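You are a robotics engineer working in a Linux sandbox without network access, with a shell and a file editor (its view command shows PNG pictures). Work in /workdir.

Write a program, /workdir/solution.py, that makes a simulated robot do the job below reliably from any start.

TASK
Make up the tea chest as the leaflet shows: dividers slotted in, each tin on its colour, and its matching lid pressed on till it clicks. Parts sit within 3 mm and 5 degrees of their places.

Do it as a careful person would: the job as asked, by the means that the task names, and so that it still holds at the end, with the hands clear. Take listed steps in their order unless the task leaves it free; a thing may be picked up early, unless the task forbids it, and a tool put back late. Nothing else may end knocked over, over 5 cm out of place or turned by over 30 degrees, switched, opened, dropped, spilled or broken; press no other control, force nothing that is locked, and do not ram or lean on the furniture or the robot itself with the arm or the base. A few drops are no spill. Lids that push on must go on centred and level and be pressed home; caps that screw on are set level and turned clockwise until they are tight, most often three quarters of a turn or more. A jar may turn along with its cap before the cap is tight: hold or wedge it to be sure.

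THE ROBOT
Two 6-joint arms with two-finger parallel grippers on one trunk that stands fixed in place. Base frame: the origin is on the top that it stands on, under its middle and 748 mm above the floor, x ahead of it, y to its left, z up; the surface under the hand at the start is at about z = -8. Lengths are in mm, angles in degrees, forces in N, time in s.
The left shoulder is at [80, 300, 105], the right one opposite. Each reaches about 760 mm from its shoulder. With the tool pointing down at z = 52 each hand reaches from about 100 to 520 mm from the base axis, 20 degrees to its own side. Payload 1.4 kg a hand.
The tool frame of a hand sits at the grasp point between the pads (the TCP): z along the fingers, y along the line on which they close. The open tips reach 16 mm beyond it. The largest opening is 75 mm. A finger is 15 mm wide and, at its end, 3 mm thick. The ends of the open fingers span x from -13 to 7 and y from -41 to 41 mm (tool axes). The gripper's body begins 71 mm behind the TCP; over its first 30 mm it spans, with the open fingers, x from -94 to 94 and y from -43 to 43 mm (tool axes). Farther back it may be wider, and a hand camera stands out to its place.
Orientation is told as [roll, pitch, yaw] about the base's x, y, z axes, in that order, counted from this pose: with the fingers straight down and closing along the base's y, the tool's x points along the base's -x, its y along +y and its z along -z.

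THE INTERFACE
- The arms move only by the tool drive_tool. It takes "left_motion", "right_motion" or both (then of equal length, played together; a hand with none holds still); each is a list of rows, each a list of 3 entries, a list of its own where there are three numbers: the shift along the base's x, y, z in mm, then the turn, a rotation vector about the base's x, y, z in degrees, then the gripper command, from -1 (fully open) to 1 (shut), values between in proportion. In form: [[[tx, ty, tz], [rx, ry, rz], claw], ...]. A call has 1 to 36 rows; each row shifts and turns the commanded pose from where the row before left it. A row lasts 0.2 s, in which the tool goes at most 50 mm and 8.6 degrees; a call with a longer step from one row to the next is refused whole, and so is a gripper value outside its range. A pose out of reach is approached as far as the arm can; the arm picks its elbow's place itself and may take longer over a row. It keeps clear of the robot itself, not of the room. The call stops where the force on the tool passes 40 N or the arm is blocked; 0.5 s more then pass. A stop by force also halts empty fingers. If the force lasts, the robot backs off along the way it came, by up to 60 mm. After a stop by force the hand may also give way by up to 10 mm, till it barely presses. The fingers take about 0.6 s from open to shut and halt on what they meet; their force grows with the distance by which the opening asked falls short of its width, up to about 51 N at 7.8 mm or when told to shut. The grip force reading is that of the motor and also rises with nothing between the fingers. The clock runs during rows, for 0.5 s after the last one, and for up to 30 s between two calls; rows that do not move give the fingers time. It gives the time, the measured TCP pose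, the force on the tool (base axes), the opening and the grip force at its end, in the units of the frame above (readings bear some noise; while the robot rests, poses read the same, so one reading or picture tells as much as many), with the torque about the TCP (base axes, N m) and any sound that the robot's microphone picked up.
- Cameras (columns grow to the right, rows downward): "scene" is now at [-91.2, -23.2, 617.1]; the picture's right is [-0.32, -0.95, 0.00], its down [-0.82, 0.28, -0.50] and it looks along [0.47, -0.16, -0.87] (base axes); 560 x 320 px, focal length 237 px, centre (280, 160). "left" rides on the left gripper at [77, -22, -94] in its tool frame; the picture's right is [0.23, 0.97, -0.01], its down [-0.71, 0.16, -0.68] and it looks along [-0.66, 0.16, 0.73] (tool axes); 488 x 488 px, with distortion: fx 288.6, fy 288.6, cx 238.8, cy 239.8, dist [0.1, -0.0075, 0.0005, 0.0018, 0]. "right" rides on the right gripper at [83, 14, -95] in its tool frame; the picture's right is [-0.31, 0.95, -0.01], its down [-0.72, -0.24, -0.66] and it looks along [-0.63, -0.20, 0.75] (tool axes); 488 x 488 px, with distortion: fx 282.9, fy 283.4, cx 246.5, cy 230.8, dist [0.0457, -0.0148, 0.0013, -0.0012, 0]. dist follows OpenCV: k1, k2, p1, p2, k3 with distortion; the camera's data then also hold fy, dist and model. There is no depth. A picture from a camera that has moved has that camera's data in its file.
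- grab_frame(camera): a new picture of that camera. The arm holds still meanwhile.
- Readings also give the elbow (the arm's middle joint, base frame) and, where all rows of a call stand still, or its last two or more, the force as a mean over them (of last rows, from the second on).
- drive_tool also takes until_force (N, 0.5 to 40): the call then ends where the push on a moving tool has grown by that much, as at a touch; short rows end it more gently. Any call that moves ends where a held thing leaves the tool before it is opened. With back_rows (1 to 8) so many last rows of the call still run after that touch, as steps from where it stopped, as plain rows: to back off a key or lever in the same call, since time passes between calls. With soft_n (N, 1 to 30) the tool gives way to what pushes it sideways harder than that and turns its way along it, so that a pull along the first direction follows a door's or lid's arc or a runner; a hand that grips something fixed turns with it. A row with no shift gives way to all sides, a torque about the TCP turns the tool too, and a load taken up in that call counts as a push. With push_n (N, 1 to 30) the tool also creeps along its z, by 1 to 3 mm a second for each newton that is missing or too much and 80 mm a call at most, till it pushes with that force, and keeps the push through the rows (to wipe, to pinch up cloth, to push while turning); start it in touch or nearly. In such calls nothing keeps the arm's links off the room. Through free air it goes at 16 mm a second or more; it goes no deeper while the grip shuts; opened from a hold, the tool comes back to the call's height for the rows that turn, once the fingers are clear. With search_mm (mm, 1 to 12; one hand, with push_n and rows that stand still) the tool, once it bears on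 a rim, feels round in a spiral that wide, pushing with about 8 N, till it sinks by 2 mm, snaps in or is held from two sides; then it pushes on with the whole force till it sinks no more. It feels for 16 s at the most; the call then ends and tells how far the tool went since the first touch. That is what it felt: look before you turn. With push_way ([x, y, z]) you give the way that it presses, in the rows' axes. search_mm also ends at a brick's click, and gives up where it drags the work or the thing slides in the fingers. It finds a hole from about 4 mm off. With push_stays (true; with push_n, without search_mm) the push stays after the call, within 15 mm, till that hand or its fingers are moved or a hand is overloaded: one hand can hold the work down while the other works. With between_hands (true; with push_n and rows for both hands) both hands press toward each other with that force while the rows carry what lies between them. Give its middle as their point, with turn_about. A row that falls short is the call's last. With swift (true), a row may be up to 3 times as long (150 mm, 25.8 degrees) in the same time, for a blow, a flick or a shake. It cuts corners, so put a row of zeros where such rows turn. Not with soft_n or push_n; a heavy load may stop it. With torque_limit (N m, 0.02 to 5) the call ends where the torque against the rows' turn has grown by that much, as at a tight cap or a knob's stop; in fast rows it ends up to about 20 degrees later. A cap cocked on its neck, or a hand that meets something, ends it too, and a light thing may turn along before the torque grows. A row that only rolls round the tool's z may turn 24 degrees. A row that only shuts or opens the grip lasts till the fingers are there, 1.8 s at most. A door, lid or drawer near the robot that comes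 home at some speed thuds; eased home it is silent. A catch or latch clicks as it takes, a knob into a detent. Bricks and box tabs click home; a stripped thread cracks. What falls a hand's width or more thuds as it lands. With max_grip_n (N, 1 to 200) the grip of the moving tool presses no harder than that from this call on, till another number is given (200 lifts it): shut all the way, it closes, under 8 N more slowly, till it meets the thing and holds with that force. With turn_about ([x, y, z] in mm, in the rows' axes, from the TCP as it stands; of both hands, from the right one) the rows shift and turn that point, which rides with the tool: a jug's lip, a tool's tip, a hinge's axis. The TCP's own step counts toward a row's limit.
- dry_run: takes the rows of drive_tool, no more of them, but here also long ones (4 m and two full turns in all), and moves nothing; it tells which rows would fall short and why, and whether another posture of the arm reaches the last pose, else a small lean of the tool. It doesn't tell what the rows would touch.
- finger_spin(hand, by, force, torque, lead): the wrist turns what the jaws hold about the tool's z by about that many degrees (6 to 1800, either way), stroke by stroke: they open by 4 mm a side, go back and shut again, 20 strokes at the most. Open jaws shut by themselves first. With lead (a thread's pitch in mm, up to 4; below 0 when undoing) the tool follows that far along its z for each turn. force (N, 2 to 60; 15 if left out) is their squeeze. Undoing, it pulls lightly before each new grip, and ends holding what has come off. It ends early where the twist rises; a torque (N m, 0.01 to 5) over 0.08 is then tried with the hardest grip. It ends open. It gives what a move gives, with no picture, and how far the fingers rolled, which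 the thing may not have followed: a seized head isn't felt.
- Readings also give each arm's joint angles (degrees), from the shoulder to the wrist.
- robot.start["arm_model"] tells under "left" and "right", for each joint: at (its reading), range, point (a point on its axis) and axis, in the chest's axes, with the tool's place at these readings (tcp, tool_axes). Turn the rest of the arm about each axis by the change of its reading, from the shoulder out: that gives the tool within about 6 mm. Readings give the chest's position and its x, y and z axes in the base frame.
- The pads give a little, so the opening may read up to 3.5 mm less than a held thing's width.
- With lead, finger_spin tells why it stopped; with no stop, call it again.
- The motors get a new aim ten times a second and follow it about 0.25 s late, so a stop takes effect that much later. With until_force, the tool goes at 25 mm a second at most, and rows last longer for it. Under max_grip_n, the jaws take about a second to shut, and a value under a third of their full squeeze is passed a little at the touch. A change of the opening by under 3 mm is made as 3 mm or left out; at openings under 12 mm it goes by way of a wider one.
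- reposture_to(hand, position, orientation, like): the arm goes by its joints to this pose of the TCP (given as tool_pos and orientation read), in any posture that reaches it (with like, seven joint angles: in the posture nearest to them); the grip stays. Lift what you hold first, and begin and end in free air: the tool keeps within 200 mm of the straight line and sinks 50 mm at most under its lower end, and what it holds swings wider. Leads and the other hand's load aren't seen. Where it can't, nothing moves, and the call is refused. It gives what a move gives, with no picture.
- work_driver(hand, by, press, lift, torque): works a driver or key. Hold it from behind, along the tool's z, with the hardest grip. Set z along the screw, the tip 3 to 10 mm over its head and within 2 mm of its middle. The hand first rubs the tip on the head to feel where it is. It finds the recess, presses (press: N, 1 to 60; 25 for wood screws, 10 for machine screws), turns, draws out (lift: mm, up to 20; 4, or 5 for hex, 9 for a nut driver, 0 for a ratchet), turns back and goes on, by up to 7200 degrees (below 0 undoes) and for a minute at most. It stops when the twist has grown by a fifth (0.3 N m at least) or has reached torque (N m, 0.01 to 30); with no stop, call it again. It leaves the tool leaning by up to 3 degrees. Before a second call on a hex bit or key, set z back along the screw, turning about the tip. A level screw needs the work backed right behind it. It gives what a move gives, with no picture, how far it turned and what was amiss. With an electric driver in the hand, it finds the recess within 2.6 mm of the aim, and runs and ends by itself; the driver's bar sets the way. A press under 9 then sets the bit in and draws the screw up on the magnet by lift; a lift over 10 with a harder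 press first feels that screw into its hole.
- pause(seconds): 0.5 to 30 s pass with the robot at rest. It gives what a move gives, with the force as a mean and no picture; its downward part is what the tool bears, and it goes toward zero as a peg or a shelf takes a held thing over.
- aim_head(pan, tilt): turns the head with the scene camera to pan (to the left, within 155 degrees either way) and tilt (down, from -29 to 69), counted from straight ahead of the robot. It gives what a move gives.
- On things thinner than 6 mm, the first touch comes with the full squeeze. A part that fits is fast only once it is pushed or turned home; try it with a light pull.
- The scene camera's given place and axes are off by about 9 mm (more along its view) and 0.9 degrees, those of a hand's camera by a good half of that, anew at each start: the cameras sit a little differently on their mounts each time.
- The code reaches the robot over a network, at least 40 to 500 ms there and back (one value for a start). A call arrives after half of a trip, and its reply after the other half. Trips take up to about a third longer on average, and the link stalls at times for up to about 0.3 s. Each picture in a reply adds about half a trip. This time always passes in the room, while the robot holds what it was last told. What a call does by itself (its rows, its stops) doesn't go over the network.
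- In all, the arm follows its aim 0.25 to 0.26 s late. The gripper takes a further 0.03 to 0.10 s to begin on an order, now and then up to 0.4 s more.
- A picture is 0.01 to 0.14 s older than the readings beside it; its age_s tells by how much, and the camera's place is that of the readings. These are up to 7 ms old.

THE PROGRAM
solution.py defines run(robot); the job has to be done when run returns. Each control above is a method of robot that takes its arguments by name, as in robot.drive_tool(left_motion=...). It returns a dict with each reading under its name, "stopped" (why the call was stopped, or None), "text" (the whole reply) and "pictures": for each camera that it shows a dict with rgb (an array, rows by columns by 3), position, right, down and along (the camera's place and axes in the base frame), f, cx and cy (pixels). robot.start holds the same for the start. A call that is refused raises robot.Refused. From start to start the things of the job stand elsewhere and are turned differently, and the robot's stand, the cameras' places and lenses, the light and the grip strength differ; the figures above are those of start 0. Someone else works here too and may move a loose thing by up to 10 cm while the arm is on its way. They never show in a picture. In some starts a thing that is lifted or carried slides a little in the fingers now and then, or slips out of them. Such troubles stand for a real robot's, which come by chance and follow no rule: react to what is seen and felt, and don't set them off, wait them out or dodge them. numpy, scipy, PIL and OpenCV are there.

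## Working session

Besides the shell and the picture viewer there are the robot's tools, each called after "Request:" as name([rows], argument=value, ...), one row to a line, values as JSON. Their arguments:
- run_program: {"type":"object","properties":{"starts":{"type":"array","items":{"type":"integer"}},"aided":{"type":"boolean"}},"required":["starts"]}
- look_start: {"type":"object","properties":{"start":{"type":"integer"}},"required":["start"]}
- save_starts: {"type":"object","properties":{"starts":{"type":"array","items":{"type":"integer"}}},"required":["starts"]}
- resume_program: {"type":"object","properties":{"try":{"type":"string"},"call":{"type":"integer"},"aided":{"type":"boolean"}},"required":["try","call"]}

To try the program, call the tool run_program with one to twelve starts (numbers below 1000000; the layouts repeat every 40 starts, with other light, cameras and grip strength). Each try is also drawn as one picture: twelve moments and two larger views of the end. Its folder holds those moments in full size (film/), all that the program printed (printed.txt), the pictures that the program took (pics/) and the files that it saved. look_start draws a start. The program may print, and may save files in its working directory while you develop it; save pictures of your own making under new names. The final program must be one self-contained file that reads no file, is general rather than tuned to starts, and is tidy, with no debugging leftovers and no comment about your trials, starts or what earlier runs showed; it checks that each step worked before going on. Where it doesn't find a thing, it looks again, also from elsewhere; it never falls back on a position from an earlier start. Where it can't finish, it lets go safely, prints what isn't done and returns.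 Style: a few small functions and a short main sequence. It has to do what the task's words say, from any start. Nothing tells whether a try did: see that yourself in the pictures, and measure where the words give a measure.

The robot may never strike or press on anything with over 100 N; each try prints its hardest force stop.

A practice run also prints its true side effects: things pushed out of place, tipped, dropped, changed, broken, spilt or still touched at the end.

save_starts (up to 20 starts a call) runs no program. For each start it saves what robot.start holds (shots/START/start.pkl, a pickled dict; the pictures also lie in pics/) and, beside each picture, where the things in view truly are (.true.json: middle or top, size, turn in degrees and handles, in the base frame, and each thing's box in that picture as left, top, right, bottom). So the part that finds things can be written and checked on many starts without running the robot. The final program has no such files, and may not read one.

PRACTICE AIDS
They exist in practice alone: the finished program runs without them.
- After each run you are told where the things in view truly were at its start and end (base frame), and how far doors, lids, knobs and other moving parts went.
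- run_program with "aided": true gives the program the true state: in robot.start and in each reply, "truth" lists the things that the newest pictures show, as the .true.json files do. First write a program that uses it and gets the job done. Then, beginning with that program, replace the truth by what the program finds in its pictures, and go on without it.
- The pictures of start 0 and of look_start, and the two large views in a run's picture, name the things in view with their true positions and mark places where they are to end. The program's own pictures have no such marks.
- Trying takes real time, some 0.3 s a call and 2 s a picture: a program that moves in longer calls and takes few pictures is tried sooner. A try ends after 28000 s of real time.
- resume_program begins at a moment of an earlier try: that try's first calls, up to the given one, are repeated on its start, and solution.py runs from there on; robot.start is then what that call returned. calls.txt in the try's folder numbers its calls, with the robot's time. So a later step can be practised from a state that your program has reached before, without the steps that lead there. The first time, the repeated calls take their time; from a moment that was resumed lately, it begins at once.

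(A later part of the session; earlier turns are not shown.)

```bash
cd /workdir/src; cat s6_room.py
```

```text
from s5_arm import *  #DEV


# ---------------------------------------------------------------- the workplace

class Seat:
    """A place in the chest, and the part that fills it once it is in."""

    def __init__(self, kind, position, yaw=0.0, colour=None, below=None):
        self.kind, self.position, self.yaw, self.colour, self.below = kind, position, yaw, colour, below
        self.name = f"{COLOURS[colour]} {kind}" if kind in ROUND else f"{kind} divider"
        self.thing, self.outlook, self.done, self.clicked = None, None, False, False

    def goal(self, chest):
        return Thing(self.kind, frame(chest.at(self.position), chest.pose[:3, :3] @ rz(self.yaw)))


def leaflet_steps(colours):
    """The seats in the leaflet's order: dividers, then tins, then lids, the back row before the front row."""
    dividers = [Seat("long", (0, 0, 0), np.pi / 2)]
    dividers += [Seat("short", (0, y, 0), below=dividers[0]) for y in (-PITCH, 0, PITCH)]
    tins = [Seat("tin", (*cell, 0), colour=colour) for cell, colour in zip(CELLS, colours)]
    return dividers + tins + [Seat("lid", (*tin.position[:2], LID_SEAT), colour=tin.colour, below=tin) for tin in tins]


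class Bench:
    """The two arms and what is known of the things before them."""

    def __init__(self, robot):
        self.arms = [Arm(robot, hand) for hand in SIDE]
        self.busy, self.loose, self.seats = None, [], []
        Thing.scale = 1.0
        view = View(robot.start["pictures"]["scene"])
        self.chest = find_chest(view)
        ray = self.chest.pose[:3, 3] - view.eye
        Thing.scale = (10.0 - view.eye[2]) / ray[2]
        self.chest.pose = frame(view.eye + Thing.scale * ray, rz(rotvec(self.chest.pose[:3, :3])[2]))
        self.places = on_ground(self.chest, lattice(np.arange(-440, 270, 30), np.arange(-600, 601, 30))) + 15 * UP
        self.places = self.places[distance(self.places, fixtures(self.chest)) > 10]
        self.in_chest = distance(self.places, self.chest.solids([CHEST_HULL])) < 10
        self.interest = ~self.in_chest / (1 + length((self.chest.local(self.places)[:, :2] + [50, 0]) / [230, 500]) ** 6)

    def empty_seats(self):
        return [seat for seat in self.seats if not seat.thing]

    def lose(self, thing):
        """Forgets where the thing was, and makes the places round there worth another look."""
        self.loose = [other for other in self.loose if other is not thing]
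        self.interest += thing.sure * (0.01 + 1 / (1 + length((self.places - thing.middle)[:, :2] / 120) ** 6))

    def parts(self, but=None):
        return [thing for thing in self.loose + [seat.thing for seat in self.seats] if thing and thing is not but]

    def obstacles(self, but=None):
        board = np.array([[BOARD_X - BOARD_HALF[0], -BOARD_HALF[1], -99], [BOARD_X + BOARD_HALF[0], BOARD_HALF[1], BOARD]])
        racks = [block((x - 10, y - 9, BOARD), (x + 10, y + 9, BOARD + 13)) for x, y in RACK_FEET]
        ground = self.chest.solids([block((-900, -900, -99), (900, 900, TABLE)), block(*board)])
        brink = block(*board + [[-3, -3, 0], [3, 3, -5]])
        return ground, self.chest.solids(racks + [brink]) + fixtures(self.chest) + solids_of([self.chest] + self.parts(but))

    def skyline(self):
        """Solids that hold everything that may stand on the table."""
        return fixtures(self.chest) + self.chest.solids([block((-900, -900, -99), (900, 900, 62))])

    def travel(self, arm, goal):
        """Takes the arm to the goal joints through free air."""
        def hoisted(q, rise, pull):
            tool = arm.tool_at(q)
            lifted = frame(max(self.chest.pose[2, 3] + rise - tool[2, 3], 0) * UP - pull * unit(arm.reach(tool[:3, 3]))) @ tool
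            return np.clip(arm.joints_for(lifted), JOINT_LOW + 5 * DEGREE, JOINT_HIGH - 5 * DEGREE)
        routes, gaps = [], []
        for pull, rise in itertools.product((0, 50, -60, 110), (105, 140, 170, 200)):
            routes.append([hoisted(q, rise, pull) for q in (arm.q, goal)])
            gaps.append(arm_gap(arm, np.linspace(*routes[-1], 16), self.skyline()).min())
            if gaps[-1] > 18:
                break
        arm.glide(routes[int(np.argmax(gaps))] + [goal], 20.0 if arm.held else 30.0)

    def park(self, arm):
        swing = rz(SIDE[arm.hand] * PARKING_SWING)
        self.travel(arm, arm.joints_for(frame(arm_base(arm.hand) + swing @ [210, 0, 45], swing @ DOWN)))

    def use(self, arm):
        """Gives this arm the room over the table."""
        if arm is not self.busy:
            other = self.arms[1 - self.arms.index(arm)]
            if other is not self.busy:
                other.wake()
            self.park(other)
            arm.wake()
            self.busy = arm

    def outlooks(self, arm):
        """Joints with which the hand is safely over the table, and the poses that its camera then has."""
        low, high = np.array([[-110, -35, 20, 130, -45, -105], [110, 60, 140, 195, 45, 105]]) * DEGREE
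        q = RANDOM.uniform(low, high, (40000, 6))
        q[:, 3] -= q[:, 1] + q[:, 2]
        x, y, z = self.chest.local(arm.tool_at(q)[:, :3, 3]).T
        q = q[(joint_margin(q) > 7 * DEGREE) & (np.abs(x + 100) < 280) & (np.abs(y) < 520) & (z > 110) & (z < 210)]
        q = q[(arm_gap(arm, q, self.skyline(), 45.0) > 35) & (keep_out_gap(arm, q, arm.opening) > 20)]
        return q, arm.tool_at(q) @ arm.mount

    def sight_chest(self, view, shift=2.0, degrees=0.35, screens=(), rounds=3):
        """The chest where this picture shows it, going by its own edges and those of its finished dividers."""
        rigid = [self.chest] + [seat.thing for seat in self.seats if seat.done and seat.kind in DIVIDER_HALF]
        edges = [thing.edges(view.eye, solids_of(other for other in [self.chest] + self.parts() if other is not thing) + list(screens))
                 for thing in rigid]
        edges = carried(undo(self.chest.pose), np.vstack(edges[:1] + [some[::3] for some in edges[1:]]))
        doubt = doubt_of(shift, degrees, self.chest.pose[:3, 3] - view.eye)
        return Thing("chest", *fit(view, lambda pose: carried(pose, edges), self.chest.pose, doubt, rounds))


# ---------------------------------------------------------------- calibrating

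def chest_outlooks(bench, arm, count=7):
    """Postures, as unlike each other as may be, in which the hand's camera sees the chest."""
    q, cameras = bench.outlooks(arm)
    shown = arm.would_show(cameras, bench.chest.at(lattice([-55, 0, 55], np.linspace(-115, 115, 7), [10])), 400, 0.5).mean(1)
    q = q[shown >= min(0.85, np.sort(shown)[-25])]
    chosen = [q[length(q - q.mean(0)).argmax()]]
    while len(chosen) < count:
        chosen.append(q[length((q[:, None] - chosen) * [2, 1.5, 1, 1, 1, 0.7]).min(1).argmax()])
    return sorted(chosen, key=lambda joints: joints[5])


def adjust(bench, sightings):
    """The least-squares fit of the chest's pose, the kit's scale and the arms' errors to sightings of the chest."""
    per_arm = np.r_[np.array([0.3, 0.3, 0.3, 3, 2, 2.5, 0.5, 0.5, 0.5]) * DEGREE, 8, 6, 3, 0.3 * DEGREE, 0.3 * DEGREE]
    spread = np.r_[30, 30, 30, 3 * DEGREE, 0.04, per_arm, per_arm]
    chest, scale, mounts = bench.chest.pose, Thing.scale, [arm.mount for arm in bench.arms]

    def misfit(state):
        values = state * spread
        bench.chest.pose, Thing.scale = nudged(chest, np.r_[values[:3], 0, 0, values[3]]), scale + values[4]
        for arm, mount, own in zip(bench.arms, mounts, values[5:].reshape(2, -1)):
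            arm.bias, arm.mount = own[:6], frame(axes=turn(own[6:9])) @ mount
            arm.base = nudged(frame(arm_base(arm.hand)), np.r_[own[9:], 0]) @ frame(-arm_base(arm.hand))
        errors = [offset(bench.chest.pose, arm.tool_at(motors + arm.bias) @ arm.mount @ frame(place * Thing.scale, axes))
                  for arm, motors, place, axes in sightings]
        return np.r_[state, np.ravel(errors / np.repeat([0.7, 0.2 * DEGREE], 3))]
    return misfit(least_squares(misfit, np.zeros(len(spread)), loss="soft_l1", f_scale=2.0, max_nfev=25).x)


def calibrate(bench):
    """Looks at the chest in several postures of each arm; works out the arms' errors, the kit's size and its colours."""
    shots = []
    for arm in bench.arms:
        bench.use(arm)
        mounts = []
        for q in chest_outlooks(bench, arm):
            bench.travel(arm, q)
            view = arm.look(past_fingers=False)
            mounts.append(arm.measure_mount(view))
            shots.append((arm, arm.motors, view))
        best = max(share for _, share in mounts)
        arm.mount = nudged(arm.mount, np.median([offset(arm.mount, mount) for mount, share in mounts if share > best - 0.1], 0))
    for shift, degrees in ((9, 2), (3, 0.7)):
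        sightings, seen = [], []
        for arm, motors, view in shots:
            view.pose = arm.tool_at(motors + arm.bias) @ arm.mount
            view.mask_own_hand(arm.tool_at(motors + arm.bias), arm.opening)
            chest = bench.sight_chest(view, shift, degrees, rounds=8)
            if chest.score > 0.68:
                pose = undo(view.pose) @ chest.pose
                sightings.append((arm, motors, pose[:3, 3] / Thing.scale, pose[:3, :3]))
                seen.append((arm, view, chest))
        if min(sum(arm is which for which, _, _ in seen) for arm in bench.arms) < 2:
            raise Setback("the chest was not found")
        adjust(bench, sightings)
    for arm in bench.arms:
        arm.grey = board_grey([(view, chest) for which, view, chest in seen if which is arm])
    bench.seats = leaflet_steps(dot_colours(seen))


def dot_colours(seen):
    """The colour that is marked on the floor of each cell."""
    misfits = np.zeros((len(DOTS), len(COLOURS)))
    for (arm, view, chest), (cell, dot) in itertools.product(seen, enumerate(DOTS)):
        view.grey, points = arm.grey, chest.at(ring(dot, 7.0, 12)[:, :3])
        if (view.shows(points) & ~hidden(view.eye, points + UP, chest.solids())).all():
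            misfits[cell] += colour_misfits(view, points)
    return linear_sum_assignment(misfits)[1]


# ---------------------------------------------------------------- taking stock

# For each kind, standing and on its side: the score from which a match is believed, and its start over rival matches.
LEAST_SCORE = {"long": (0.68, 0.6), "short": (0.65, 0.62), "tin": (0.58, 0.6), "lid": (0.64, 0.75)}
HEAD_START = {"long": (0.25, 0.15), "short": (0.1, 0.05), "tin": (0.2, 0.15), "lid": (0.0, -0.12)}


def stock(bench):
    """The loose part for each empty seat, as far as it has been found."""
    seats, things = bench.empty_seats(), [thing for thing in bench.loose if thing.sure]
    misfits = np.full((len(seats), len(things) + len(seats)), 4.5)
    for (row, seat), (column, thing) in itertools.product(enumerate(seats), enumerate(things)):
        way = length(thing.middle - bench.chest.at(seat.position))
        wrong = thing.misfits[seat.colour] if seat.kind in ROUND else (way / 630) ** 2
        misfits[row, column] = wrong + 2 * (1 - thing.score) if thing.kind == seat.kind else 9.0
    return {seats[row]: things[column] for row, column in zip(*linear_sum_assignment(misfits)) if column < len(things)}


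def rank(thing):
    return thing.score + HEAD_START[thing.kind][thing.on_side] + 0.3 * thing.sure


def clash(one, other):
    """Whether the two would take up the same room."""
    return any(distance(a.middle, b.solids()) < 10 or distance(a.cloud(), b.solids()).min() < -5 for a, b in ((one, other), (other, one)))


def alike(one, other):
    return one.kind == other.kind and length(one.middle - other.middle) < 9 and one.pose[:3, 2] @ other.pose[:3, 2] > 0.9


def refit(bench, view, thing, shift=3.0):
    """The loose thing where this picture shows it."""
    screens = solids_of([bench.chest] + [other for other in bench.parts() if other.sure and length(other.middle - thing.middle) > 30])
    may_lean = abs(board_margin(bench.chest.local(thing.middle))) < 45 or abs(np.sin(2 * lean(thing.pose))) > 0.1
    found = resting_fit(view, thing, shift, screens, may_lean and (thing.kind in ROUND or thing.on_side))
    read_colour(view, found, screens)
    return found


def appraise(bench, finder, guess):
    """The refitted guess, scored by both its fine edges and its rough outline."""
    guesses = both_ways_round(finder.view, guess) if guess.kind == "tin" and guess.on_side else [guess]
    if not guesses:
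        return Thing(guess.kind, guess.pose)
    thing = max((refit(bench, finder.view, guess) for guess in guesses), key=rank)
    thing.sure = well_seen(finder.view, thing) or guess.sure
    thing.score = (thing.score + finder.outline_scores(thing.kind, thing.middle[None], thing.pose[:3, :3])[0]) / 2
    return thing


def believable(finder, thing):
    if thing.kind in DIVIDER_HALF and (finder.material(thing.kind, thing.middle[None], thing.pose[:3, :3]) < 0.88
                                       or runs_on(finder.view, thing)):
        return False
    if thing.kind == "tin" and thing.on_side and paint_match(finder.view, thing) < 1.3:
        return False
    return thing.score > LEAST_SCORE[thing.kind][thing.on_side]


def scan(bench, view, reach=480.0):
    """Brings the list of loose parts up to date with a picture."""
    chest = bench.chest
    view = view.without(fixtures(chest) + chest.solids([CHEST_HULL]) + solids_of(seat.thing for seat in bench.seats if seat.thing))
    ground = on_ground(chest, lattice(np.arange(-460, 290, 4), np.arange(-620, 621, 4)))
    ground = ground[(length(ground - view.eye) < reach) & (unit(ground - view.eye)[:, 2] < -0.42)]
    finder, confirmed, kinds = Finder(view), [], sorted({seat.kind for seat in bench.empty_seats()})
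    bench.loose = [thing for thing in bench.loose if thing.sure or thing.kind in kinds]
    for old in list(bench.loose):
        screened = hidden(view.eye, old.cloud(), solids_of(other for other in bench.parts(old) if other.sure)).mean()
        if well_seen(view, old) and length(ground - old.middle).min() < 32 and screened < 0.1:
            new = appraise(bench, finder, old)
            if believable(finder, new) or (old.sure and new.score > LEAST_SCORE[new.kind][new.on_side] - 0.08):
                old.pose, old.readings, old.score, old.sure = new.pose, new.readings, (old.score + new.score) / 2, True
                confirmed.append(old)
            else:
                bench.lose(old)
    guesses = [guess for kind in kinds for guess in finder.guesses(kind, ground, ways_to_rest(kind), 14 if kind in ROUND else 5)
               if view.shows(guess.cloud()).mean() > 0.55 and not any(old.score > 0.75 and clash(guess, old) for old in confirmed)]
    fresh = [thing for thing in (appraise(bench, finder, guess) for guess in guesses)
             if believable(finder, thing) and not any(old.sure and alike(old, thing) for old in bench.loose)]
    kept, claimed = [], np.zeros(view.usable.shape, bool)
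    for thing in sorted(bench.loose + fresh, key=rank, reverse=True):
        pixels = view.hull(thing.cloud()) * view.usable > 0
        if not any(clash(thing, other) for other in kept) and (thing not in fresh or claimed[pixels].mean() < 0.35):
            kept.append(thing)
            claimed |= pixels
    bench.loose = kept


def bedded(bench, thing, eye):
    """The thing moved along the line of sight till it rests on what is under it, and how ill it fits there."""
    near = [bench.chest] + [other for other in bench.parts(thing) if length(other.middle - thing.middle) < 160]
    solids, cloud = sum(bench.obstacles(thing), []), np.vstack([other.cloud() for other in near])
    options = []
    for way in np.arange(-20, 20.1, 0.5):
        moved = thing.posed(frame(way * unit(thing.middle - eye)) @ thing.pose)
        gap = min(distance(moved.cloud(), solids).min(), distance(cloud, moved.solids()).min())
        options.append((moved, np.hypot(gap / 1.2, way / 6)))
    return min(options, key=lambda option: option[1])


def in_sight(view, thing):
    return view.shows(thing.cloud()).mean() > 0.65 and length(view.eye - thing.middle) < 480


def strays(bench, view, kind):
    """Matches for a round part that has fallen into the chest, or close to that or the leaflet, and may lean any way."""
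    chest, others = bench.chest, solids_of(thing for thing in bench.parts() if thing.sure and thing.kind in ROUND)
    around = on_ground(chest, lattice(np.arange(-110, 140, 4), np.arange(-240, 241, 4)))
    ground = np.vstack([around[distance(around, chest.solids([CHEST_HULL])) > 12],
                        chest.at(lattice(np.arange(-64, 65, 4), np.arange(-120, 121, 4), [5, 30, 55]))])
    middles, screens = ground + HEIGHT[kind] / 2 * UP, solids_of([chest] + bench.parts())
    free = (distance(middles, others) > HEIGHT[kind] / 4) & ~hidden(view.eye, middles, others) & (length(ground - view.eye) < 420)
    seated = [seat.goal(chest) for seat in bench.empty_seats() if seat.kind == kind]
    for guess in seated + Finder(view).guesses(kind, ground[free], ways_to_lean(kind), 16):
        for way in [guess] + (both_ways_round(view, guess) if kind == "tin" else []):
            doubt = np.c_[doubt_of(2, 6, way.pose[:3, 3] - way.middle), np.r_[10 * unit(way.middle - view.eye), 0, 0, 0]]
            stray = way.fitted(view, doubt, screens, 2)
            if stray.score > 0.4 and in_sight(view, stray):
                stray = bedded(bench, stray, view.eye)[0].fitted(view, 0.4 * doubt, screens, 2)
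                stray, misfit = bedded(bench, stray, view.eye)
                stray.misfit = misfit  #DEV
                known = any(other.kind == kind and distance(stray.middle, other.solids()) < 3 for other in bench.parts())
                if stray.score > 0.5 and misfit < 2.2 and not known:
                    yield stray


def cross_checked(bench, stray, views):
    """The stray with its score and colour in all the views that show it, and where they show it on average."""
    screens, doubt = solids_of([bench.chest] + bench.parts()), doubt_of(1.5, 2, stray.pose[:3, 3] - stray.middle)
    views = [view for view in views if in_sight(view, stray)]
    fits = [stray.fitted(view, doubt, screens, 1) for view in views]
    for view in views:
        read_colour(view, stray, screens)
    stray.all = [f.score for f in fits]  #DEV
    stray.pose = nudged(stray.pose, np.mean([offset(stray.pose, found.pose) for found in fits], 0))
    stray.score, stray.sure = np.mean([found.score for found in fits]) - 0.15 * (len(fits) < 2), True
    return stray


def take_stock(bench, looks):
    """Looks over the table, the likeliest places first, till a part is known for every empty seat; gives the views."""
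    outlooks, tried, views = {}, [], []
    for _ in range(looks):
        found = stock(bench)
        wanted = {seat.kind for seat in bench.empty_seats() if seat not in found}
        if not wanted:
            break
        glimpses = [thing for thing in bench.loose if not thing.sure and thing.kind in wanted and thing not in tried][:1]
        tried, choices = tried + glimpses, []
        for arm in bench.arms:
            if arm not in outlooks:
                arm.set_jaws(12.0)
                q, cameras = bench.outlooks(arm)
                outlooks[arm] = q, cameras, arm.would_show(cameras, bench.places, 420, 0.6, 25)
            q, cameras, shown = outlooks[arm]
            gain = shown @ bench.interest * (1.0 if arm is bench.busy else 0.4)
            for glimpse in glimpses:
                gain *= 1 + 3 * telling(glimpse, cameras[:, :3, 3]) * arm.would_show(cameras, glimpse.cloud()[::6], 400, 0.55, 10).all(1)
            choices.append((gain.max(), arm, q[gain.argmax()], shown[gain.argmax()]))
        _, arm, q, shown = max(choices, key=lambda choice: choice[0])
        bench.use(arm)
        bench.travel(arm, q)
        bench.interest[shown] *= 0.2
        views.append(arm.look())
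        scan(bench, views[-1])
    return views


def search(bench, seat):
    """Looks for a missing part: on the table, then in and round the chest."""
    bench.interest += 0.3 * bench.in_chest
    views = take_stock(bench, 8)
    if seat.kind in ROUND and seat not in stock(bench):
        glimpses = [thing for thing in bench.loose if thing.kind == seat.kind and not thing.sure and rank(thing) > 0.72]
        bench.loose = list(stock(bench).values())
        found = [cross_checked(bench, stray, views) for view in views for stray in [*glimpses, *strays(bench, view, seat.kind)]
                 if in_sight(view, stray)] + glimpses
        merits = [stray.score + 0.1 * (stray.sure and stray in glimpses) - 0.04 * min(stray.misfits[seat.colour], 5) for stray in found]
        if max(merits, default=0) > 0.54:
            stray = found[np.argmax(merits)]
            stray.sure, stray.readings = True, np.r_[12.0 * (np.arange(len(COLOURS)) != seat.colour), 3]
            bench.loose.append(stray)
```

```bash
cd /workdir/src; cat s4_find.py dbg.py
```

```text
from s3_parts import *  #DEV


# ---------------------------------------------------------------- finding things

COLOURS = ["red", "orange", "yellow", "green", "blue", "purple", "white", "black"]
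# Saturation and hue of these paints, and the logarithm of their brightness on the side of a standing tin.
PAINTS = [0.62, 0.62, 0.63, 0.41, 0.47, 0.38, 0.09, 0.03] * np.exp(1j * np.radians([2, 24, 47, 125, -141, -81, 37, 20]))
SHADES = np.array([-0.5, -0.34, -0.33, -0.75, -0.64, -0.72, -0.32, -1.33])
WOOD_HUE = 39 * DEGREE


def find_chest(view):
    """Searches the head camera's picture for the pale floor within dark walls, then fits the chest's edges."""
    solids = SHAPES["chest"][0]
    floor = lattice([-5, 15, 48], np.linspace(-100, 100, 15), [0])
    groups = [(floor, 1.0)] + [(oblong(INNER_X + out, INNER_Y + out, z, 12.0)[:, :3], light) for out, z, light in
                               ((3.5, 32, 0.1), (0, 18, 0.0), (7, 16, 0.0), (18, -5, 0.5), (45, -5, 0.6))]
    pattern = np.vstack([np.c_[points, np.full(len(points), light)] for points, light in groups])
    pattern = pattern[~hidden(np.array([-490.0, 0, 610]), pattern[:, :3], solids, -0.1)]
    places, yaws = lattice(np.arange(250, 600, 7), np.arange(-420, 421, 7), [10]), np.arange(-50, 51, 5) * DEGREE
    brightness, matches = cv2.GaussianBlur(view.lab[..., 0], (0, 0), 1.0), []
    for yaw in yaws:
        seen = sample(brightness, view.project(places[:, None] + pattern[:, :3] @ rz(yaw).T))
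        matches.append(unit(seen - seen.mean(1, keepdims=True)) @ unit(pattern[:, 3] - pattern[:, 3].mean()))
    best_yaw, best_place = np.unravel_index(np.argmax(matches), np.shape(matches))
    chest = Thing("chest", frame(places[best_place], rz(yaws[best_yaw])))
    along_view = np.r_[25 * unit(chest.middle - view.eye), 0, 0, 0]
    return chest.fitted(view, np.c_[doubt_of(4, np.array([0.7, 0.7, 2])), along_view])


def board_margin(local):
    """How far points in the chest's frame lie inside the edge of the board."""
    return (BOARD_HALF - np.abs(local[..., :2] - [BOARD_X, 0])).min(-1)


def on_ground(chest, local):
    return chest.at(np.concatenate([local[..., :2], np.where(board_margin(local) > 0, BOARD, TABLE)[..., None]], -1))


def board_grey(sightings):
    """The colour in which a camera renders the grey board: the commonest tint round the chest in its views."""
    board = lattice(np.arange(-195, 95, 10), np.r_[-350:-130:10, 135:350:10], [BOARD])
    rgb = np.vstack([sample(view.rgb, view.project(chest.at(board)))[view.shows(chest.at(board))] for view, chest in sightings])
    rgb = rgb[np.abs(rgb.max(1) - 0.54) < 0.44]
    tints = chroma(rgb) / rgb.max(1)
    alike = np.abs(tints - tints[::5, None]) < 0.025
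    return np.median(rgb[alike[alike.sum(1).argmax()]], 0)


def chroma(rgb):
    """The colour's part that is not grey, as a complex number whose angle is the hue."""
    return rgb @ np.exp(1j * np.radians([0, 120, 240]))


def tin_band(tin, eye, heights):
    """Points on the side of the tin that faces the eye: a row for each height."""
    local = tin.local(eye)
    around = rz(np.arctan2(local[1], local[0]) + np.linspace(-1, 1, 9))[..., 0] * TIN_RADIUS
    return tin.at(around + np.multiply.outer(heights, UP)[:, None])


def colour_misfits(view, points, fade=0.0, upward=1.0):
    """How badly the points match each of COLOURS. Paint that faces up looks lighter; a clipped channel may be brighter."""
    seen = np.median(sample(view.rgb, view.project(points)), 0)
    rgb = (seen + (seen > 0.97) * lattice(*[np.arange(0, 0.5, 0.05)] * 3))[:, None] / view.grey + 0.001
    size, shades = np.abs(PAINTS) * (1 - 0.5 * fade) * (1 - 0.1 * upward), SHADES + 0.25 * fade + 0.7 * upward
    error = chroma(rgb) / rgb.max(2) * np.exp(-1j * np.angle(PAINTS)) - size
    errors = (error.real / (0.06 + 0.18 * size), error.imag / (0.033 + 0.02 * size),
              (np.log(rgb.max(2)) - shades) / (0.2 - 0.16 * SHADES))
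    return 3 * np.log1p(np.square(errors).sum(0).min(0) / 6)


def read_colour(view, thing, screens=()):
    """Adds what this picture tells of the thing's colour. Seen at a grazing angle, the paint fades."""
    along = unit(thing.local(view.eye) - HEIGHT[thing.kind] / 2 * UP)[2]
    if thing.kind == "tin":
        points = tin_band(thing, view.eye, np.array([7, 39, 41.5, 44])).reshape(-1, 3)
        fade, upward = np.clip(4 * abs(along) - 3, 0, 1) ** 1.5, 0.75 * np.sin(lean(thing.pose))
    else:
        points = thing.at(lattice(*[np.linspace(-11, 11, 4)] * 2, [LID_HEIGHT * (along > 0)]))
        fade, upward = np.clip(1.2 - 2 * abs(along), 0, 1), 1.0
    shown = view.shows(points) & ~hidden(view.eye, points, screens, 1.5)
    if thing.kind in ROUND and shown.sum() > 5:
        weight = (1.02 - fade) ** 2 * shown.mean() * 250 / length(view.eye - thing.middle)
        misfits = colour_misfits(view, points[shown], fade, upward)
        thing.readings = thing.readings + np.r_[misfits, 1] * weight


def flipped(thing):
    return thing.posed(thing.pose @ frame(thing.height * UP, rx(np.pi)))


def paint_match(view, tin):
    """How much more the colour changes at the ends of the tin's painted body than from one end of it to the other."""
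    lab = sample(view.lab, view.project(tin_band(tin, view.eye, np.array([-2.5, 2.5, TIN_BODY - 2.5, TIN_BODY + 3]))))
    foot, body, neck = np.median(length(np.diff(lab, axis=0)), 1)
    return (neck + 0.3 * min(foot, neck)) / (body + 3)


def both_ways_round(view, tin):
    """A lying tin with its neck at either end, shifted along itself till its body covers the paint."""
    ways = [max((way.posed(way.pose @ frame(shift * UP)) for shift in np.arange(-12, 13, 1.5)),
                key=lambda guess: paint_match(view, guess)) for way in (tin, flipped(tin))]
    return [way for way in ways if paint_match(view, way) > 1.2]


def stencil(kind):
    """Outline samples of a part about its middle, as seen from the side of +x, +y and +z."""
    top = HEIGHT[kind] / 2
    if kind in ROUND:
        radius = ROUND[kind][0]
        foot = ring(-top * UP, radius, 20)
        edges = [ring(top * UP, radius - 1.5 * (kind == "tin"), 20), foot[foot[:, 0] > 0]]
        return np.vstack(edges + [line((0, y, -top), (0, y, top), 7.0) for y in (radius, -radius)])
    end, half = DIVIDER_HALF[kind], DIVIDER_THICK / 2
    edges = [line((-end, -s * half, s * top), (end, -s * half, s * top), end / 6.5) for s in (1, -1)]
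    return np.vstack(edges + [line((s * end, -s * half, -top), (s * end, -s * half, top), 6.0) for s in (1, -1)])


def ways_to_rest(kind):
    """The heights that the middle of a loose part may have, each with the axes that go with it."""
    count = {"lid": 10, "tin": 14, "short": 24, "long": 48}[kind]
    yaws = rz(np.arange(count) * np.pi / count)
    return [(HEIGHT[kind] / 2, yaws[:1] if kind in ROUND else yaws), (Thing(kind, None).width / 2, yaws @ rx(np.pi / 2))]


def ways_to_lean(kind):
    """The same for a round part that may lean any way."""
    return [(0.43 * HEIGHT[kind], rz(np.linspace(0, 2 * np.pi, int(24 * np.sin(tilt)) + 1, endpoint=False)) @ ry(tilt))
            for tilt in np.arange(0, 91, 15) * DEGREE]


class Finder:
    """Searches one picture for parts."""

    def __init__(self, view):
        self.view = view
        lab = cv2.GaussianBlur(view.lab, (0, 0), 0.8)
        du, dv = (cv2.Sobel(lab, cv2.CV_32F, *order, scale=1 / 8) for order in ((1, 0), (0, 1)))
        tensor = cv2.GaussianBlur(np.dstack([(du * du).sum(2), (du * dv).sum(2), (dv * dv).sum(2)]), (0, 0), 1.3)
        self.contrast = np.dstack([tensor / (tensor[..., :1] + tensor[..., 2:] + 1.3 ** 2), view.usable * (1 - view.glare)])
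        self.busy = cv2.blur(self.contrast[..., 0] + self.contrast[..., 2], (75, 75))
        shades = np.log((cv2.GaussianBlur(view.rgb, (0, 0), 1.0) / view.grey + 0.08) / 1.08)
        tint = chroma(shades) * np.exp(-1j * WOOD_HUE)
        brown = np.abs(tint.imag) < 0.04 + 0.22 * tint.real
        self.wood = cv2.dilate(np.float32(brown & (tint.real > 0.25)), np.ones((3, 3)))
        self.tea = np.float32(brown & (np.abs(tint.real - 0.3) < 0.2) & (shades.mean(2) < -0.2))

    def outline_scores(self, kind, places, axes):
        """How well the edges of a part with these axes match the picture if its middle is at each of the places."""
        edges, eye = STENCILS[kind], (self.view.eye - places) @ axes
        if kind in ROUND:
            facing = axes @ rz(np.arctan2(eye[:, 1], eye[:, 0])) * np.c_[np.ones((len(eye), 2)), np.sign(eye[:, 2])][:, None]
        else:
            facing = axes * np.sign(eye)[:, None]
        pixels, ahead = (self.view.project(places[:, None] + Thing.scale * local @ facing.transpose(0, 2, 1))
                         for local in (edges[:, :3], edges[:, :3] + edges[:, 3:6]))
        u, v = np.moveaxis(unit(ahead - pixels), -1, 0)
        uu, uv, vv, usable = np.moveaxis(sample(self.contrast, pixels), -1, 0)
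        across = uu * v * v - 2 * uv * u * v + vv * u * u
        return ((1.5 * across - 0.5 * (uu + vv)) * usable + 0.3 * (1 - usable)).mean(1)

    def material(self, kind, places, axes):
        """The share of a divider that looks like wood, of a tin's mouth that looks like tea, or of a lid that doesn't."""
        if kind in DIVIDER_HALF:
            image, points = self.wood, lattice(np.linspace(-0.92, 0.92, 12) * DIVIDER_HALF[kind], [0], [-8, 12])
        elif kind == "tin" and axes[2, 2] > 0.7:
            image, points = self.tea, ring((TIN_HEIGHT / 2 - 2) * UP, 9, 6)[:, :3]
        elif kind == "lid":
            image, points = 1 - self.tea, ring(0 * UP, 9, 6)[:, :3]
        else:
            return np.ones(len(places))
        pixels = self.view.project(places[:, None] + Thing.scale * points @ axes.T)
        return np.maximum(sample(image, pixels), 0.7 * (1 - sample(self.view.usable, pixels))).mean(1)

    def guesses(self, kind, ground, ways, count):
        """The best matches for one kind of part that rests in one of these ways on any of the ground points."""
        found = []
        for height, turns in ways:
            places = ground + height * Thing.scale * UP
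            places = places[self.view.shows(places)]
            places = places[sample(self.busy if kind in ROUND else self.wood, self.view.project(places)) > 0.08]
            for axes in turns:
                likely = places[self.material(kind, places, axes) > 0.7]
                if len(likely):
                    scores = self.outline_scores(kind, likely, axes)
                    found += [(score, place, axes) for score, place in zip(scores[scores > 0.5], likely[scores > 0.5])]
        kept = []
        for score, place, axes in sorted(found, key=lambda match: -match[0])[:600]:
            if not any(length(place - other.middle) < 22 and abs(axes[2, 2] - other.pose[2, 2]) < 0.3 for other in kept):
                kept.append(Thing(kind, frame(place - axes[:, 2] * HEIGHT[kind] * Thing.scale / 2, axes), score))
        return kept[:count]


STENCILS = {kind: stencil(kind) for kind in ("long", "short", "tin", "lid")}


def second_opinion(view, thing, found, doubt, screens, margin=0.07):
    """What was found, unless a fit of the thing within this wider doubt matches clearly better."""
    if found.score < 0.9 - margin:
        other = thing.fitted(view, doubt, screens, 6)
        if other.score > found.score + margin:
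            return other
    return found


def resting_fit(view, thing, shift, screens=(), may_lean=True):
    """Fits a part that rests on something level or leans on an edge."""
    level, leaning = (doubt_of(np.array([shift, shift, rise]), np.array([tilt, tilt, 4]), thing.pose[:3, 3] - thing.middle)
                      for rise, tilt in ((0.5, 0.3), (1.5, 9)))
    found = thing.fitted(view, level, screens, 2)
    return second_opinion(view, thing, found, leaning, screens) if may_lean else found


def upright_fit(view, thing, shift, screens):
    """Fits a level part whose height is known. Its apparent size is not trusted, since blur changes it."""
    ray = unit(thing.at(HEIGHT[thing.kind] * UP) - view.eye)
    found = thing.fitted(view, np.c_[doubt_of(np.array([shift, shift, 0.03]), 0.03), np.r_[shift * ray, 0, 0, 0]], screens)
    return found.posed(frame(ray * (thing.pose - found.pose)[2, 3] / ray[2]) @ found.pose)


def lengthwise(view, expected, found, spread):
    """A divider that is seen end-on, slid along itself till its top shows steps in colour at its ends and notches alone."""
    if found.kind not in DIVIDER_HALF or unit(found.local(view.eye))[2] < 0.5:
        return found
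    places, end = np.arange(-140, 140, 0.25), DIVIDER_HALF[found.kind] - 0.7
    points = found.at(lattice(places, [-1, 0, 1], [DIVIDER_HEIGHT])).reshape(3, -1, 3)
    pixels = view.project(points)
    way = 1.3 * unit(np.gradient(pixels, axis=1))
    change = (sample(view.lab, pixels + way) - sample(view.lab, pixels - way)).mean(0)
    shown = view.shows(points[1])
    steps = np.where(shown, length(change) / (length(change) + 4), 0.3)
    peaks = np.maximum(steps * (steps > np.maximum(np.roll(steps, 1), np.roll(steps, -1))), 0.3)
    limits = [-end] + [cut + side * 4.3 for cut in (-PITCH, 0, PITCH) for side in (-1, 1) if found.kind == "long"] + [end]
    likeliest = found.local(expected.at(DIVIDER_HEIGHT * UP))[0]

    def match(shift):
        cells = np.searchsorted(places, np.add(limits, shift))
        marks = steps[cells]
        marks[1:-1] *= (change[:, 0] * shown)[cells[1:-1]] * np.resize([-1, 1], len(cells) - 2) >= 0
        return marks.sum() - sum(peaks[a + 10:b - 10].max() for a, b in cells.reshape(-1, 2)) - 0.04 * ((shift - likeliest) / spread) ** 2
    return found.posed(found.pose @ frame((max(np.arange(-25, 25, 0.25), key=match), 0, 0)))


def runs_on(view, divider):
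    """Whether the long edges of a supposed divider go on past one of its ends."""
    end, half = DIVIDER_HALF[divider.kind], DIVIDER_THICK / 2
    upper = sorted(lattice([0], [-half, half], [0, DIVIDER_HEIGHT]), key=lambda corner: -divider.at(corner)[2])[:2]
    for side in (1, -1):
        edges = np.vstack([line(divider.at(c + [side * (end + 6), 0, 0]), divider.at(c + [side * (end + 20), 0, 0])) for c in upper])
        if edge_peaks(view, edges, 1)[1].max(1).mean() > 0.62:
            return True
    return False


def telling(thing, eyes):
    """From which of the eyes the thing shows enough of its shape to be told from others."""
    way = np.abs(unit(thing.local(eyes) - HEIGHT[thing.kind] / 2 * UP))
    if thing.kind == "tin":
        return (way[..., 2] > 0.22) & (way[..., 2] < 0.97)
    return way[..., 2] > 0.45 if thing.kind == "lid" else way[..., 1] > 0.15


def well_seen(view, thing):
    """Whether the thing lies within the picture and shows from a telling side."""
    share = view.shows(thing.cloud()).mean()
    if thing.kind in ROUND:
        return share > 0.9 and telling(thing, view.eye)
    ends = thing.at(lattice([-1.03, 1.03], [0], [0.2, 0.9]) * [DIVIDER_HALF[thing.kind], 0, DIVIDER_HEIGHT])
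    return share > 0.7 and view.shows(ends).all() and telling(thing, view.eye)


def fixtures(chest):
    """Solids for the leaflet, with room to spare above its foot, for the arms' feet and for the head's pole."""
    sheet = Thing("chest", chest.pose @ frame((136, 0, TABLE), ry(30 * DEGREE)))
    leaflet = sheet.solids([block((0, -222, -10), (9, 222, 70)), block((-17, -222, 70), (9, 222, 310))])
    feet = [solid for y in (300, -300) for solid in (block((14, y - 110, -30), (98, y + 110, 20)), drum(52, -30, 150, 60, y))]
    return leaflet + feet + [drum(52, -30, 25), drum(32, -30, 600, -8)]
from s8_job import *  #DEV
import pickle,time,traceback
np.set_printoptions(precision=2,suppress=True,linewidth=220)
LIMIT=[3300,30];SB=[];LOG=[];NP=[0];CLK=[0]
_f=None
def say(*a):
    global _f
    if _f is None: _f=open('dbg.txt','w')
    print(f'[{CLK[0]:.0f}s p{NP[0]}]',*a,file=_f,flush=True)
class Spy:
    def __init__(s,r): s._r=r;s.start=r.start;s.Refused=r.Refused;s.n=0
    def __getattr__(s,k):
        def f(**kw):
            r=getattr(s._r,k)(**kw);s.n+=1
            if CLK[0]-s.start.get('clock',0)>LIMIT[0] or len(SB)>LIMIT[1]: raise TimeoutError
            if k=='grab_frame':
                NP[0]+=1
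                if 'truth' in r: LOG.append(('truth',r['truth'],NP[0]))
            else:
                CLK[0]=r.get('clock',CLK[0])
                n=[x for x in r['text'].split('\n') if x and not x.startswith(('left_','right_','chest','head','clock','left joints','right joints','stops so'))]
                if n: say('call',s.n,k,n)
            return r
        return f
def wrap(cls,name):
    def deco(g):
        f=getattr(cls,name) if cls else globals()[name]
        h=lambda *a,**k:g(f,*a,**k)
        setattr(cls,name,h) if cls else globals().__setitem__(name,h)
        return g
    return deco
@wrap(Arm,'send')
def _send(f,s,aims,**k):
    m=s.motors
    try: return f(s,aims,**k)
    finally: LOG.append(('send',s.hand,m,np.array(aims),s.motors,s.opening,s.reply[s.hand+'_contact_force']))
BENCH=[None]
def nm(t): return (COLOURS[t.misfits.argmin()]+' ' if t.kind in ROUND else '')+t.kind
def tw(o): return np.r_[o[:3],o[3:]/DEGREE].round(1)
def ds(t): return f'{nm(t)} {t.middle.round()} ln{lean(t.pose)/DEGREE:.0f} s{t.score:.2f}'+(f' m{t.misfits.min():.1f}' if t.misfits.min()>1 else '')
@wrap(Arm,'look')
def _look(f,s,**k):
    v=f(s,**k);v.n=NP[0];v.pose0=v.pose;LOG.append(('look',NP[0],s.hand,dict(pose=v.pose,q=s.q,motors=s.motors,tool=s.tool,opening=s.opening,grey=s.grey,scale=Thing.scale,mount=s.mount,chest=BENCH[0].chest.pose,parts=[(t.kind,t.pose,t.score,t.misfits) for t in BENCH[0].parts()],nloose=len(BENCH[0].loose),held=s.held and (s.held.kind,s.held.pose),seats=[(x.thing and x.thing.pose,x.done) for x in BENCH[0].seats])));return v
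@wrap(Thing,'fitted')
def _fitted(f,s,v,*a,**k):
    r=f(s,v,*a,**k);W=getattr(v,'pose0',v.pose)@undo(v.pose);LOG.append(('fit',getattr(v,'n',0),s.kind,W@s.pose,W@r.pose,r.score))
    if VERB[0]: say('   fit',s.kind,f'{r.score:.2f}',tw(offset(s.pose,r.pose)))
    return r
VERB=[0]
@wrap(Bench,'sight_chest')
def _sc(f,s,v,*a,**k):
    r=f(s,v,*a,**k);LOG.append(('fit',getattr(v,'n',0),'chest',s.chest.pose,r.pose,r.score))
    if VERB[0]: say('   fit chest',f'{r.score:.2f}',tw(offset(s.chest.pose,r.pose)))
    return r
@wrap(None,'adjust')
def _adj(f,s,si):
    r=f(s,si);say('calib scale',round(Thing.scale,4),s.chest.pose[:3,3],len(si),'rms',np.sqrt((r[-6*len(si):].reshape(-1,6)**2).mean(0))*[.7,.7,.7,.2,.2,.2],*[a.bias/DEGREE for a in s.arms])
@wrap(Bench,'__init__')
def _in(f,s,r):
    BENCH[0]=s;f(s,r)
    if 'truth' in r.start: r.aim_head(pan=150,tilt=-20);r.grab_frame(camera='scene')
@wrap(None,'scan')
def _scan(f,b,view,*a):
    v=VERB[0];VERB[0]=0;o=list(b.loose);n=len(LOG);r=f(b,view,*a);del LOG[n:];VERB[0]=v;say('scan',b.busy.hand,len(b.loose),len(stock(b)),'+',[ds(t) for t in b.loose if t not in o and t.sure],'-',[ds(t) for t in o if t not in b.loose and t.sure]);LOG.append(('scan',NP[0],[(t.kind,t.pose,t.score,t.misfits) for t in b.loose]));return r
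@wrap(None,'take_stock')
def _ts(f,b,*a):
    r=f(b,*a);say('STOCK',[ds(t) for t in b.loose],'MISSING',[s.name for s in b.seats if not s.thing and s not in stock(b)]);VERB[0]=1;return r
@wrap(None,'plan')
def _plan(f,b,t,seat,*a):
    t0=time.process_time();r=f(b,t,seat,*a);g=r[1];say('PLAN',seat.name,ds(t),r[0].hand,'tilt',round(np.arctan2(g[0,2],-g[2,2])/DEGREE),'x',round(move(g,PAD)[0]),'via',r[2] and ds(r[2]),f'{time.process_time()-t0:.1f}s');return r
@wrap(Arm,'settle')
def _settle(f,s,tool,*a):
    n=s.robot.n;f(s,tool,*a);p=frame(a[3]) if len(a)>3 else np.eye(4);say('  settle',s.robot.n-n,tw(offset(s.tool@p,tool@p)))
def moved(name):
    @wrap(Arm,name)
    def _m(f,s,*a):
        T=s.tool;f(s,*a);say('  '+name,np.round(a[0],1),tw(offset(T,s.tool)),'open',s.opening,*(['F',LOG[-2][-1]] if name=='press' else []))
for n_ in('sink','press','set_jaws'): moved(n_)
@wrap(None,'height_over')
def _ho(f,arm,tool):
    r=f(arm,tool);say('  over',tw(offset(tool@arm.held.pose,arm.tool@arm.held.pose)));return r
@wrap(None,'inspect')
def _pi(f,b,seat):
    e=f(b,seat);say('INSPECT',seat.name,e@b.chest.pose[:3,:3],f'ln{lean(seat.thing.pose)/DEGREE:.1f} s{seat.thing.score:.2f}','clicked'*seat.clicked,'calls',b.busy.robot.n);LOG.append(('inspect',NP[0],seat.name,np.array(seat.position)*Thing.scale,e@b.chest.pose[:3,:3]));return e
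@wrap(Setback,'__init__')
def _sb(f,s,*a): f(s,*a);say('SETBACK',*a);SB.append(a[0])
_run=run
def run(robot):
    t=time.time();c=time.process_time();r=Spy(robot)
    try: _run(r)
    except Exception as e: print([f'{x.name}:{x.lineno}' for x in traceback.extract_tb(e.__traceback__) if x.name[0] not in '_<'],repr(e))
    finally:
        pickle.dump(LOG,open('log.pkl','wb'));print(f'calls {r.n} pics {NP[0]} real {time.time()-t:.0f} cpu {time.process_time()-c:.0f} clock {CLK[0]} setbacks {len(SB)}')
@wrap(None,'search')
def _search(f,b,seat):
    v=VERB[0];VERB[0]=0;o=list(b.loose);CC.clear();f(b,seat);VERB[0]=v
    if CC: say('STRAYS',seat.name,*[f'| {b.chest.local(t.middle).round()} ln{lean(t.pose)/DEGREE:.0f} s{t.score:.2f} n{int(t.sure)} c{t.misfits[seat.colour]:.1f}' for t in [t for i,t in enumerate(sorted(CC,key=lambda t:-t.score)) if not any(alike(t,u) for u in sorted(CC,key=lambda t:-t.score)[:i])][:3]])
CC=[]
@wrap(None,'cross_checked')
def _cc(f,*a):
    VERB[0]=0;n=len(LOG);r=f(*a);del LOG[n:];CC.append(r);return r
@wrap(None,'strays')
def _st(f,*a):
    VERB[0]=0;n=len(LOG);r=list(f(*a));del LOG[n:];return r
@wrap(None,'draw_near')
def _dn(f,b,a,t): say('PLAN draw',ds(t));f(b,a,t)
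def loud(name):
    @wrap(None,name)
    def _l(f,*a):
        try: return f(*a)
        except (ValueError,IndexError) as e: say('SETBACK ERROR',[f'{x.name}:{x.lineno}' for x in traceback.extract_tb(e.__traceback__) if x.name[0] not in '_<'],repr(e));raise
for n_ in('fetch','inspect','mend','recover','calibrate','take_stock'): loud(n_)
```

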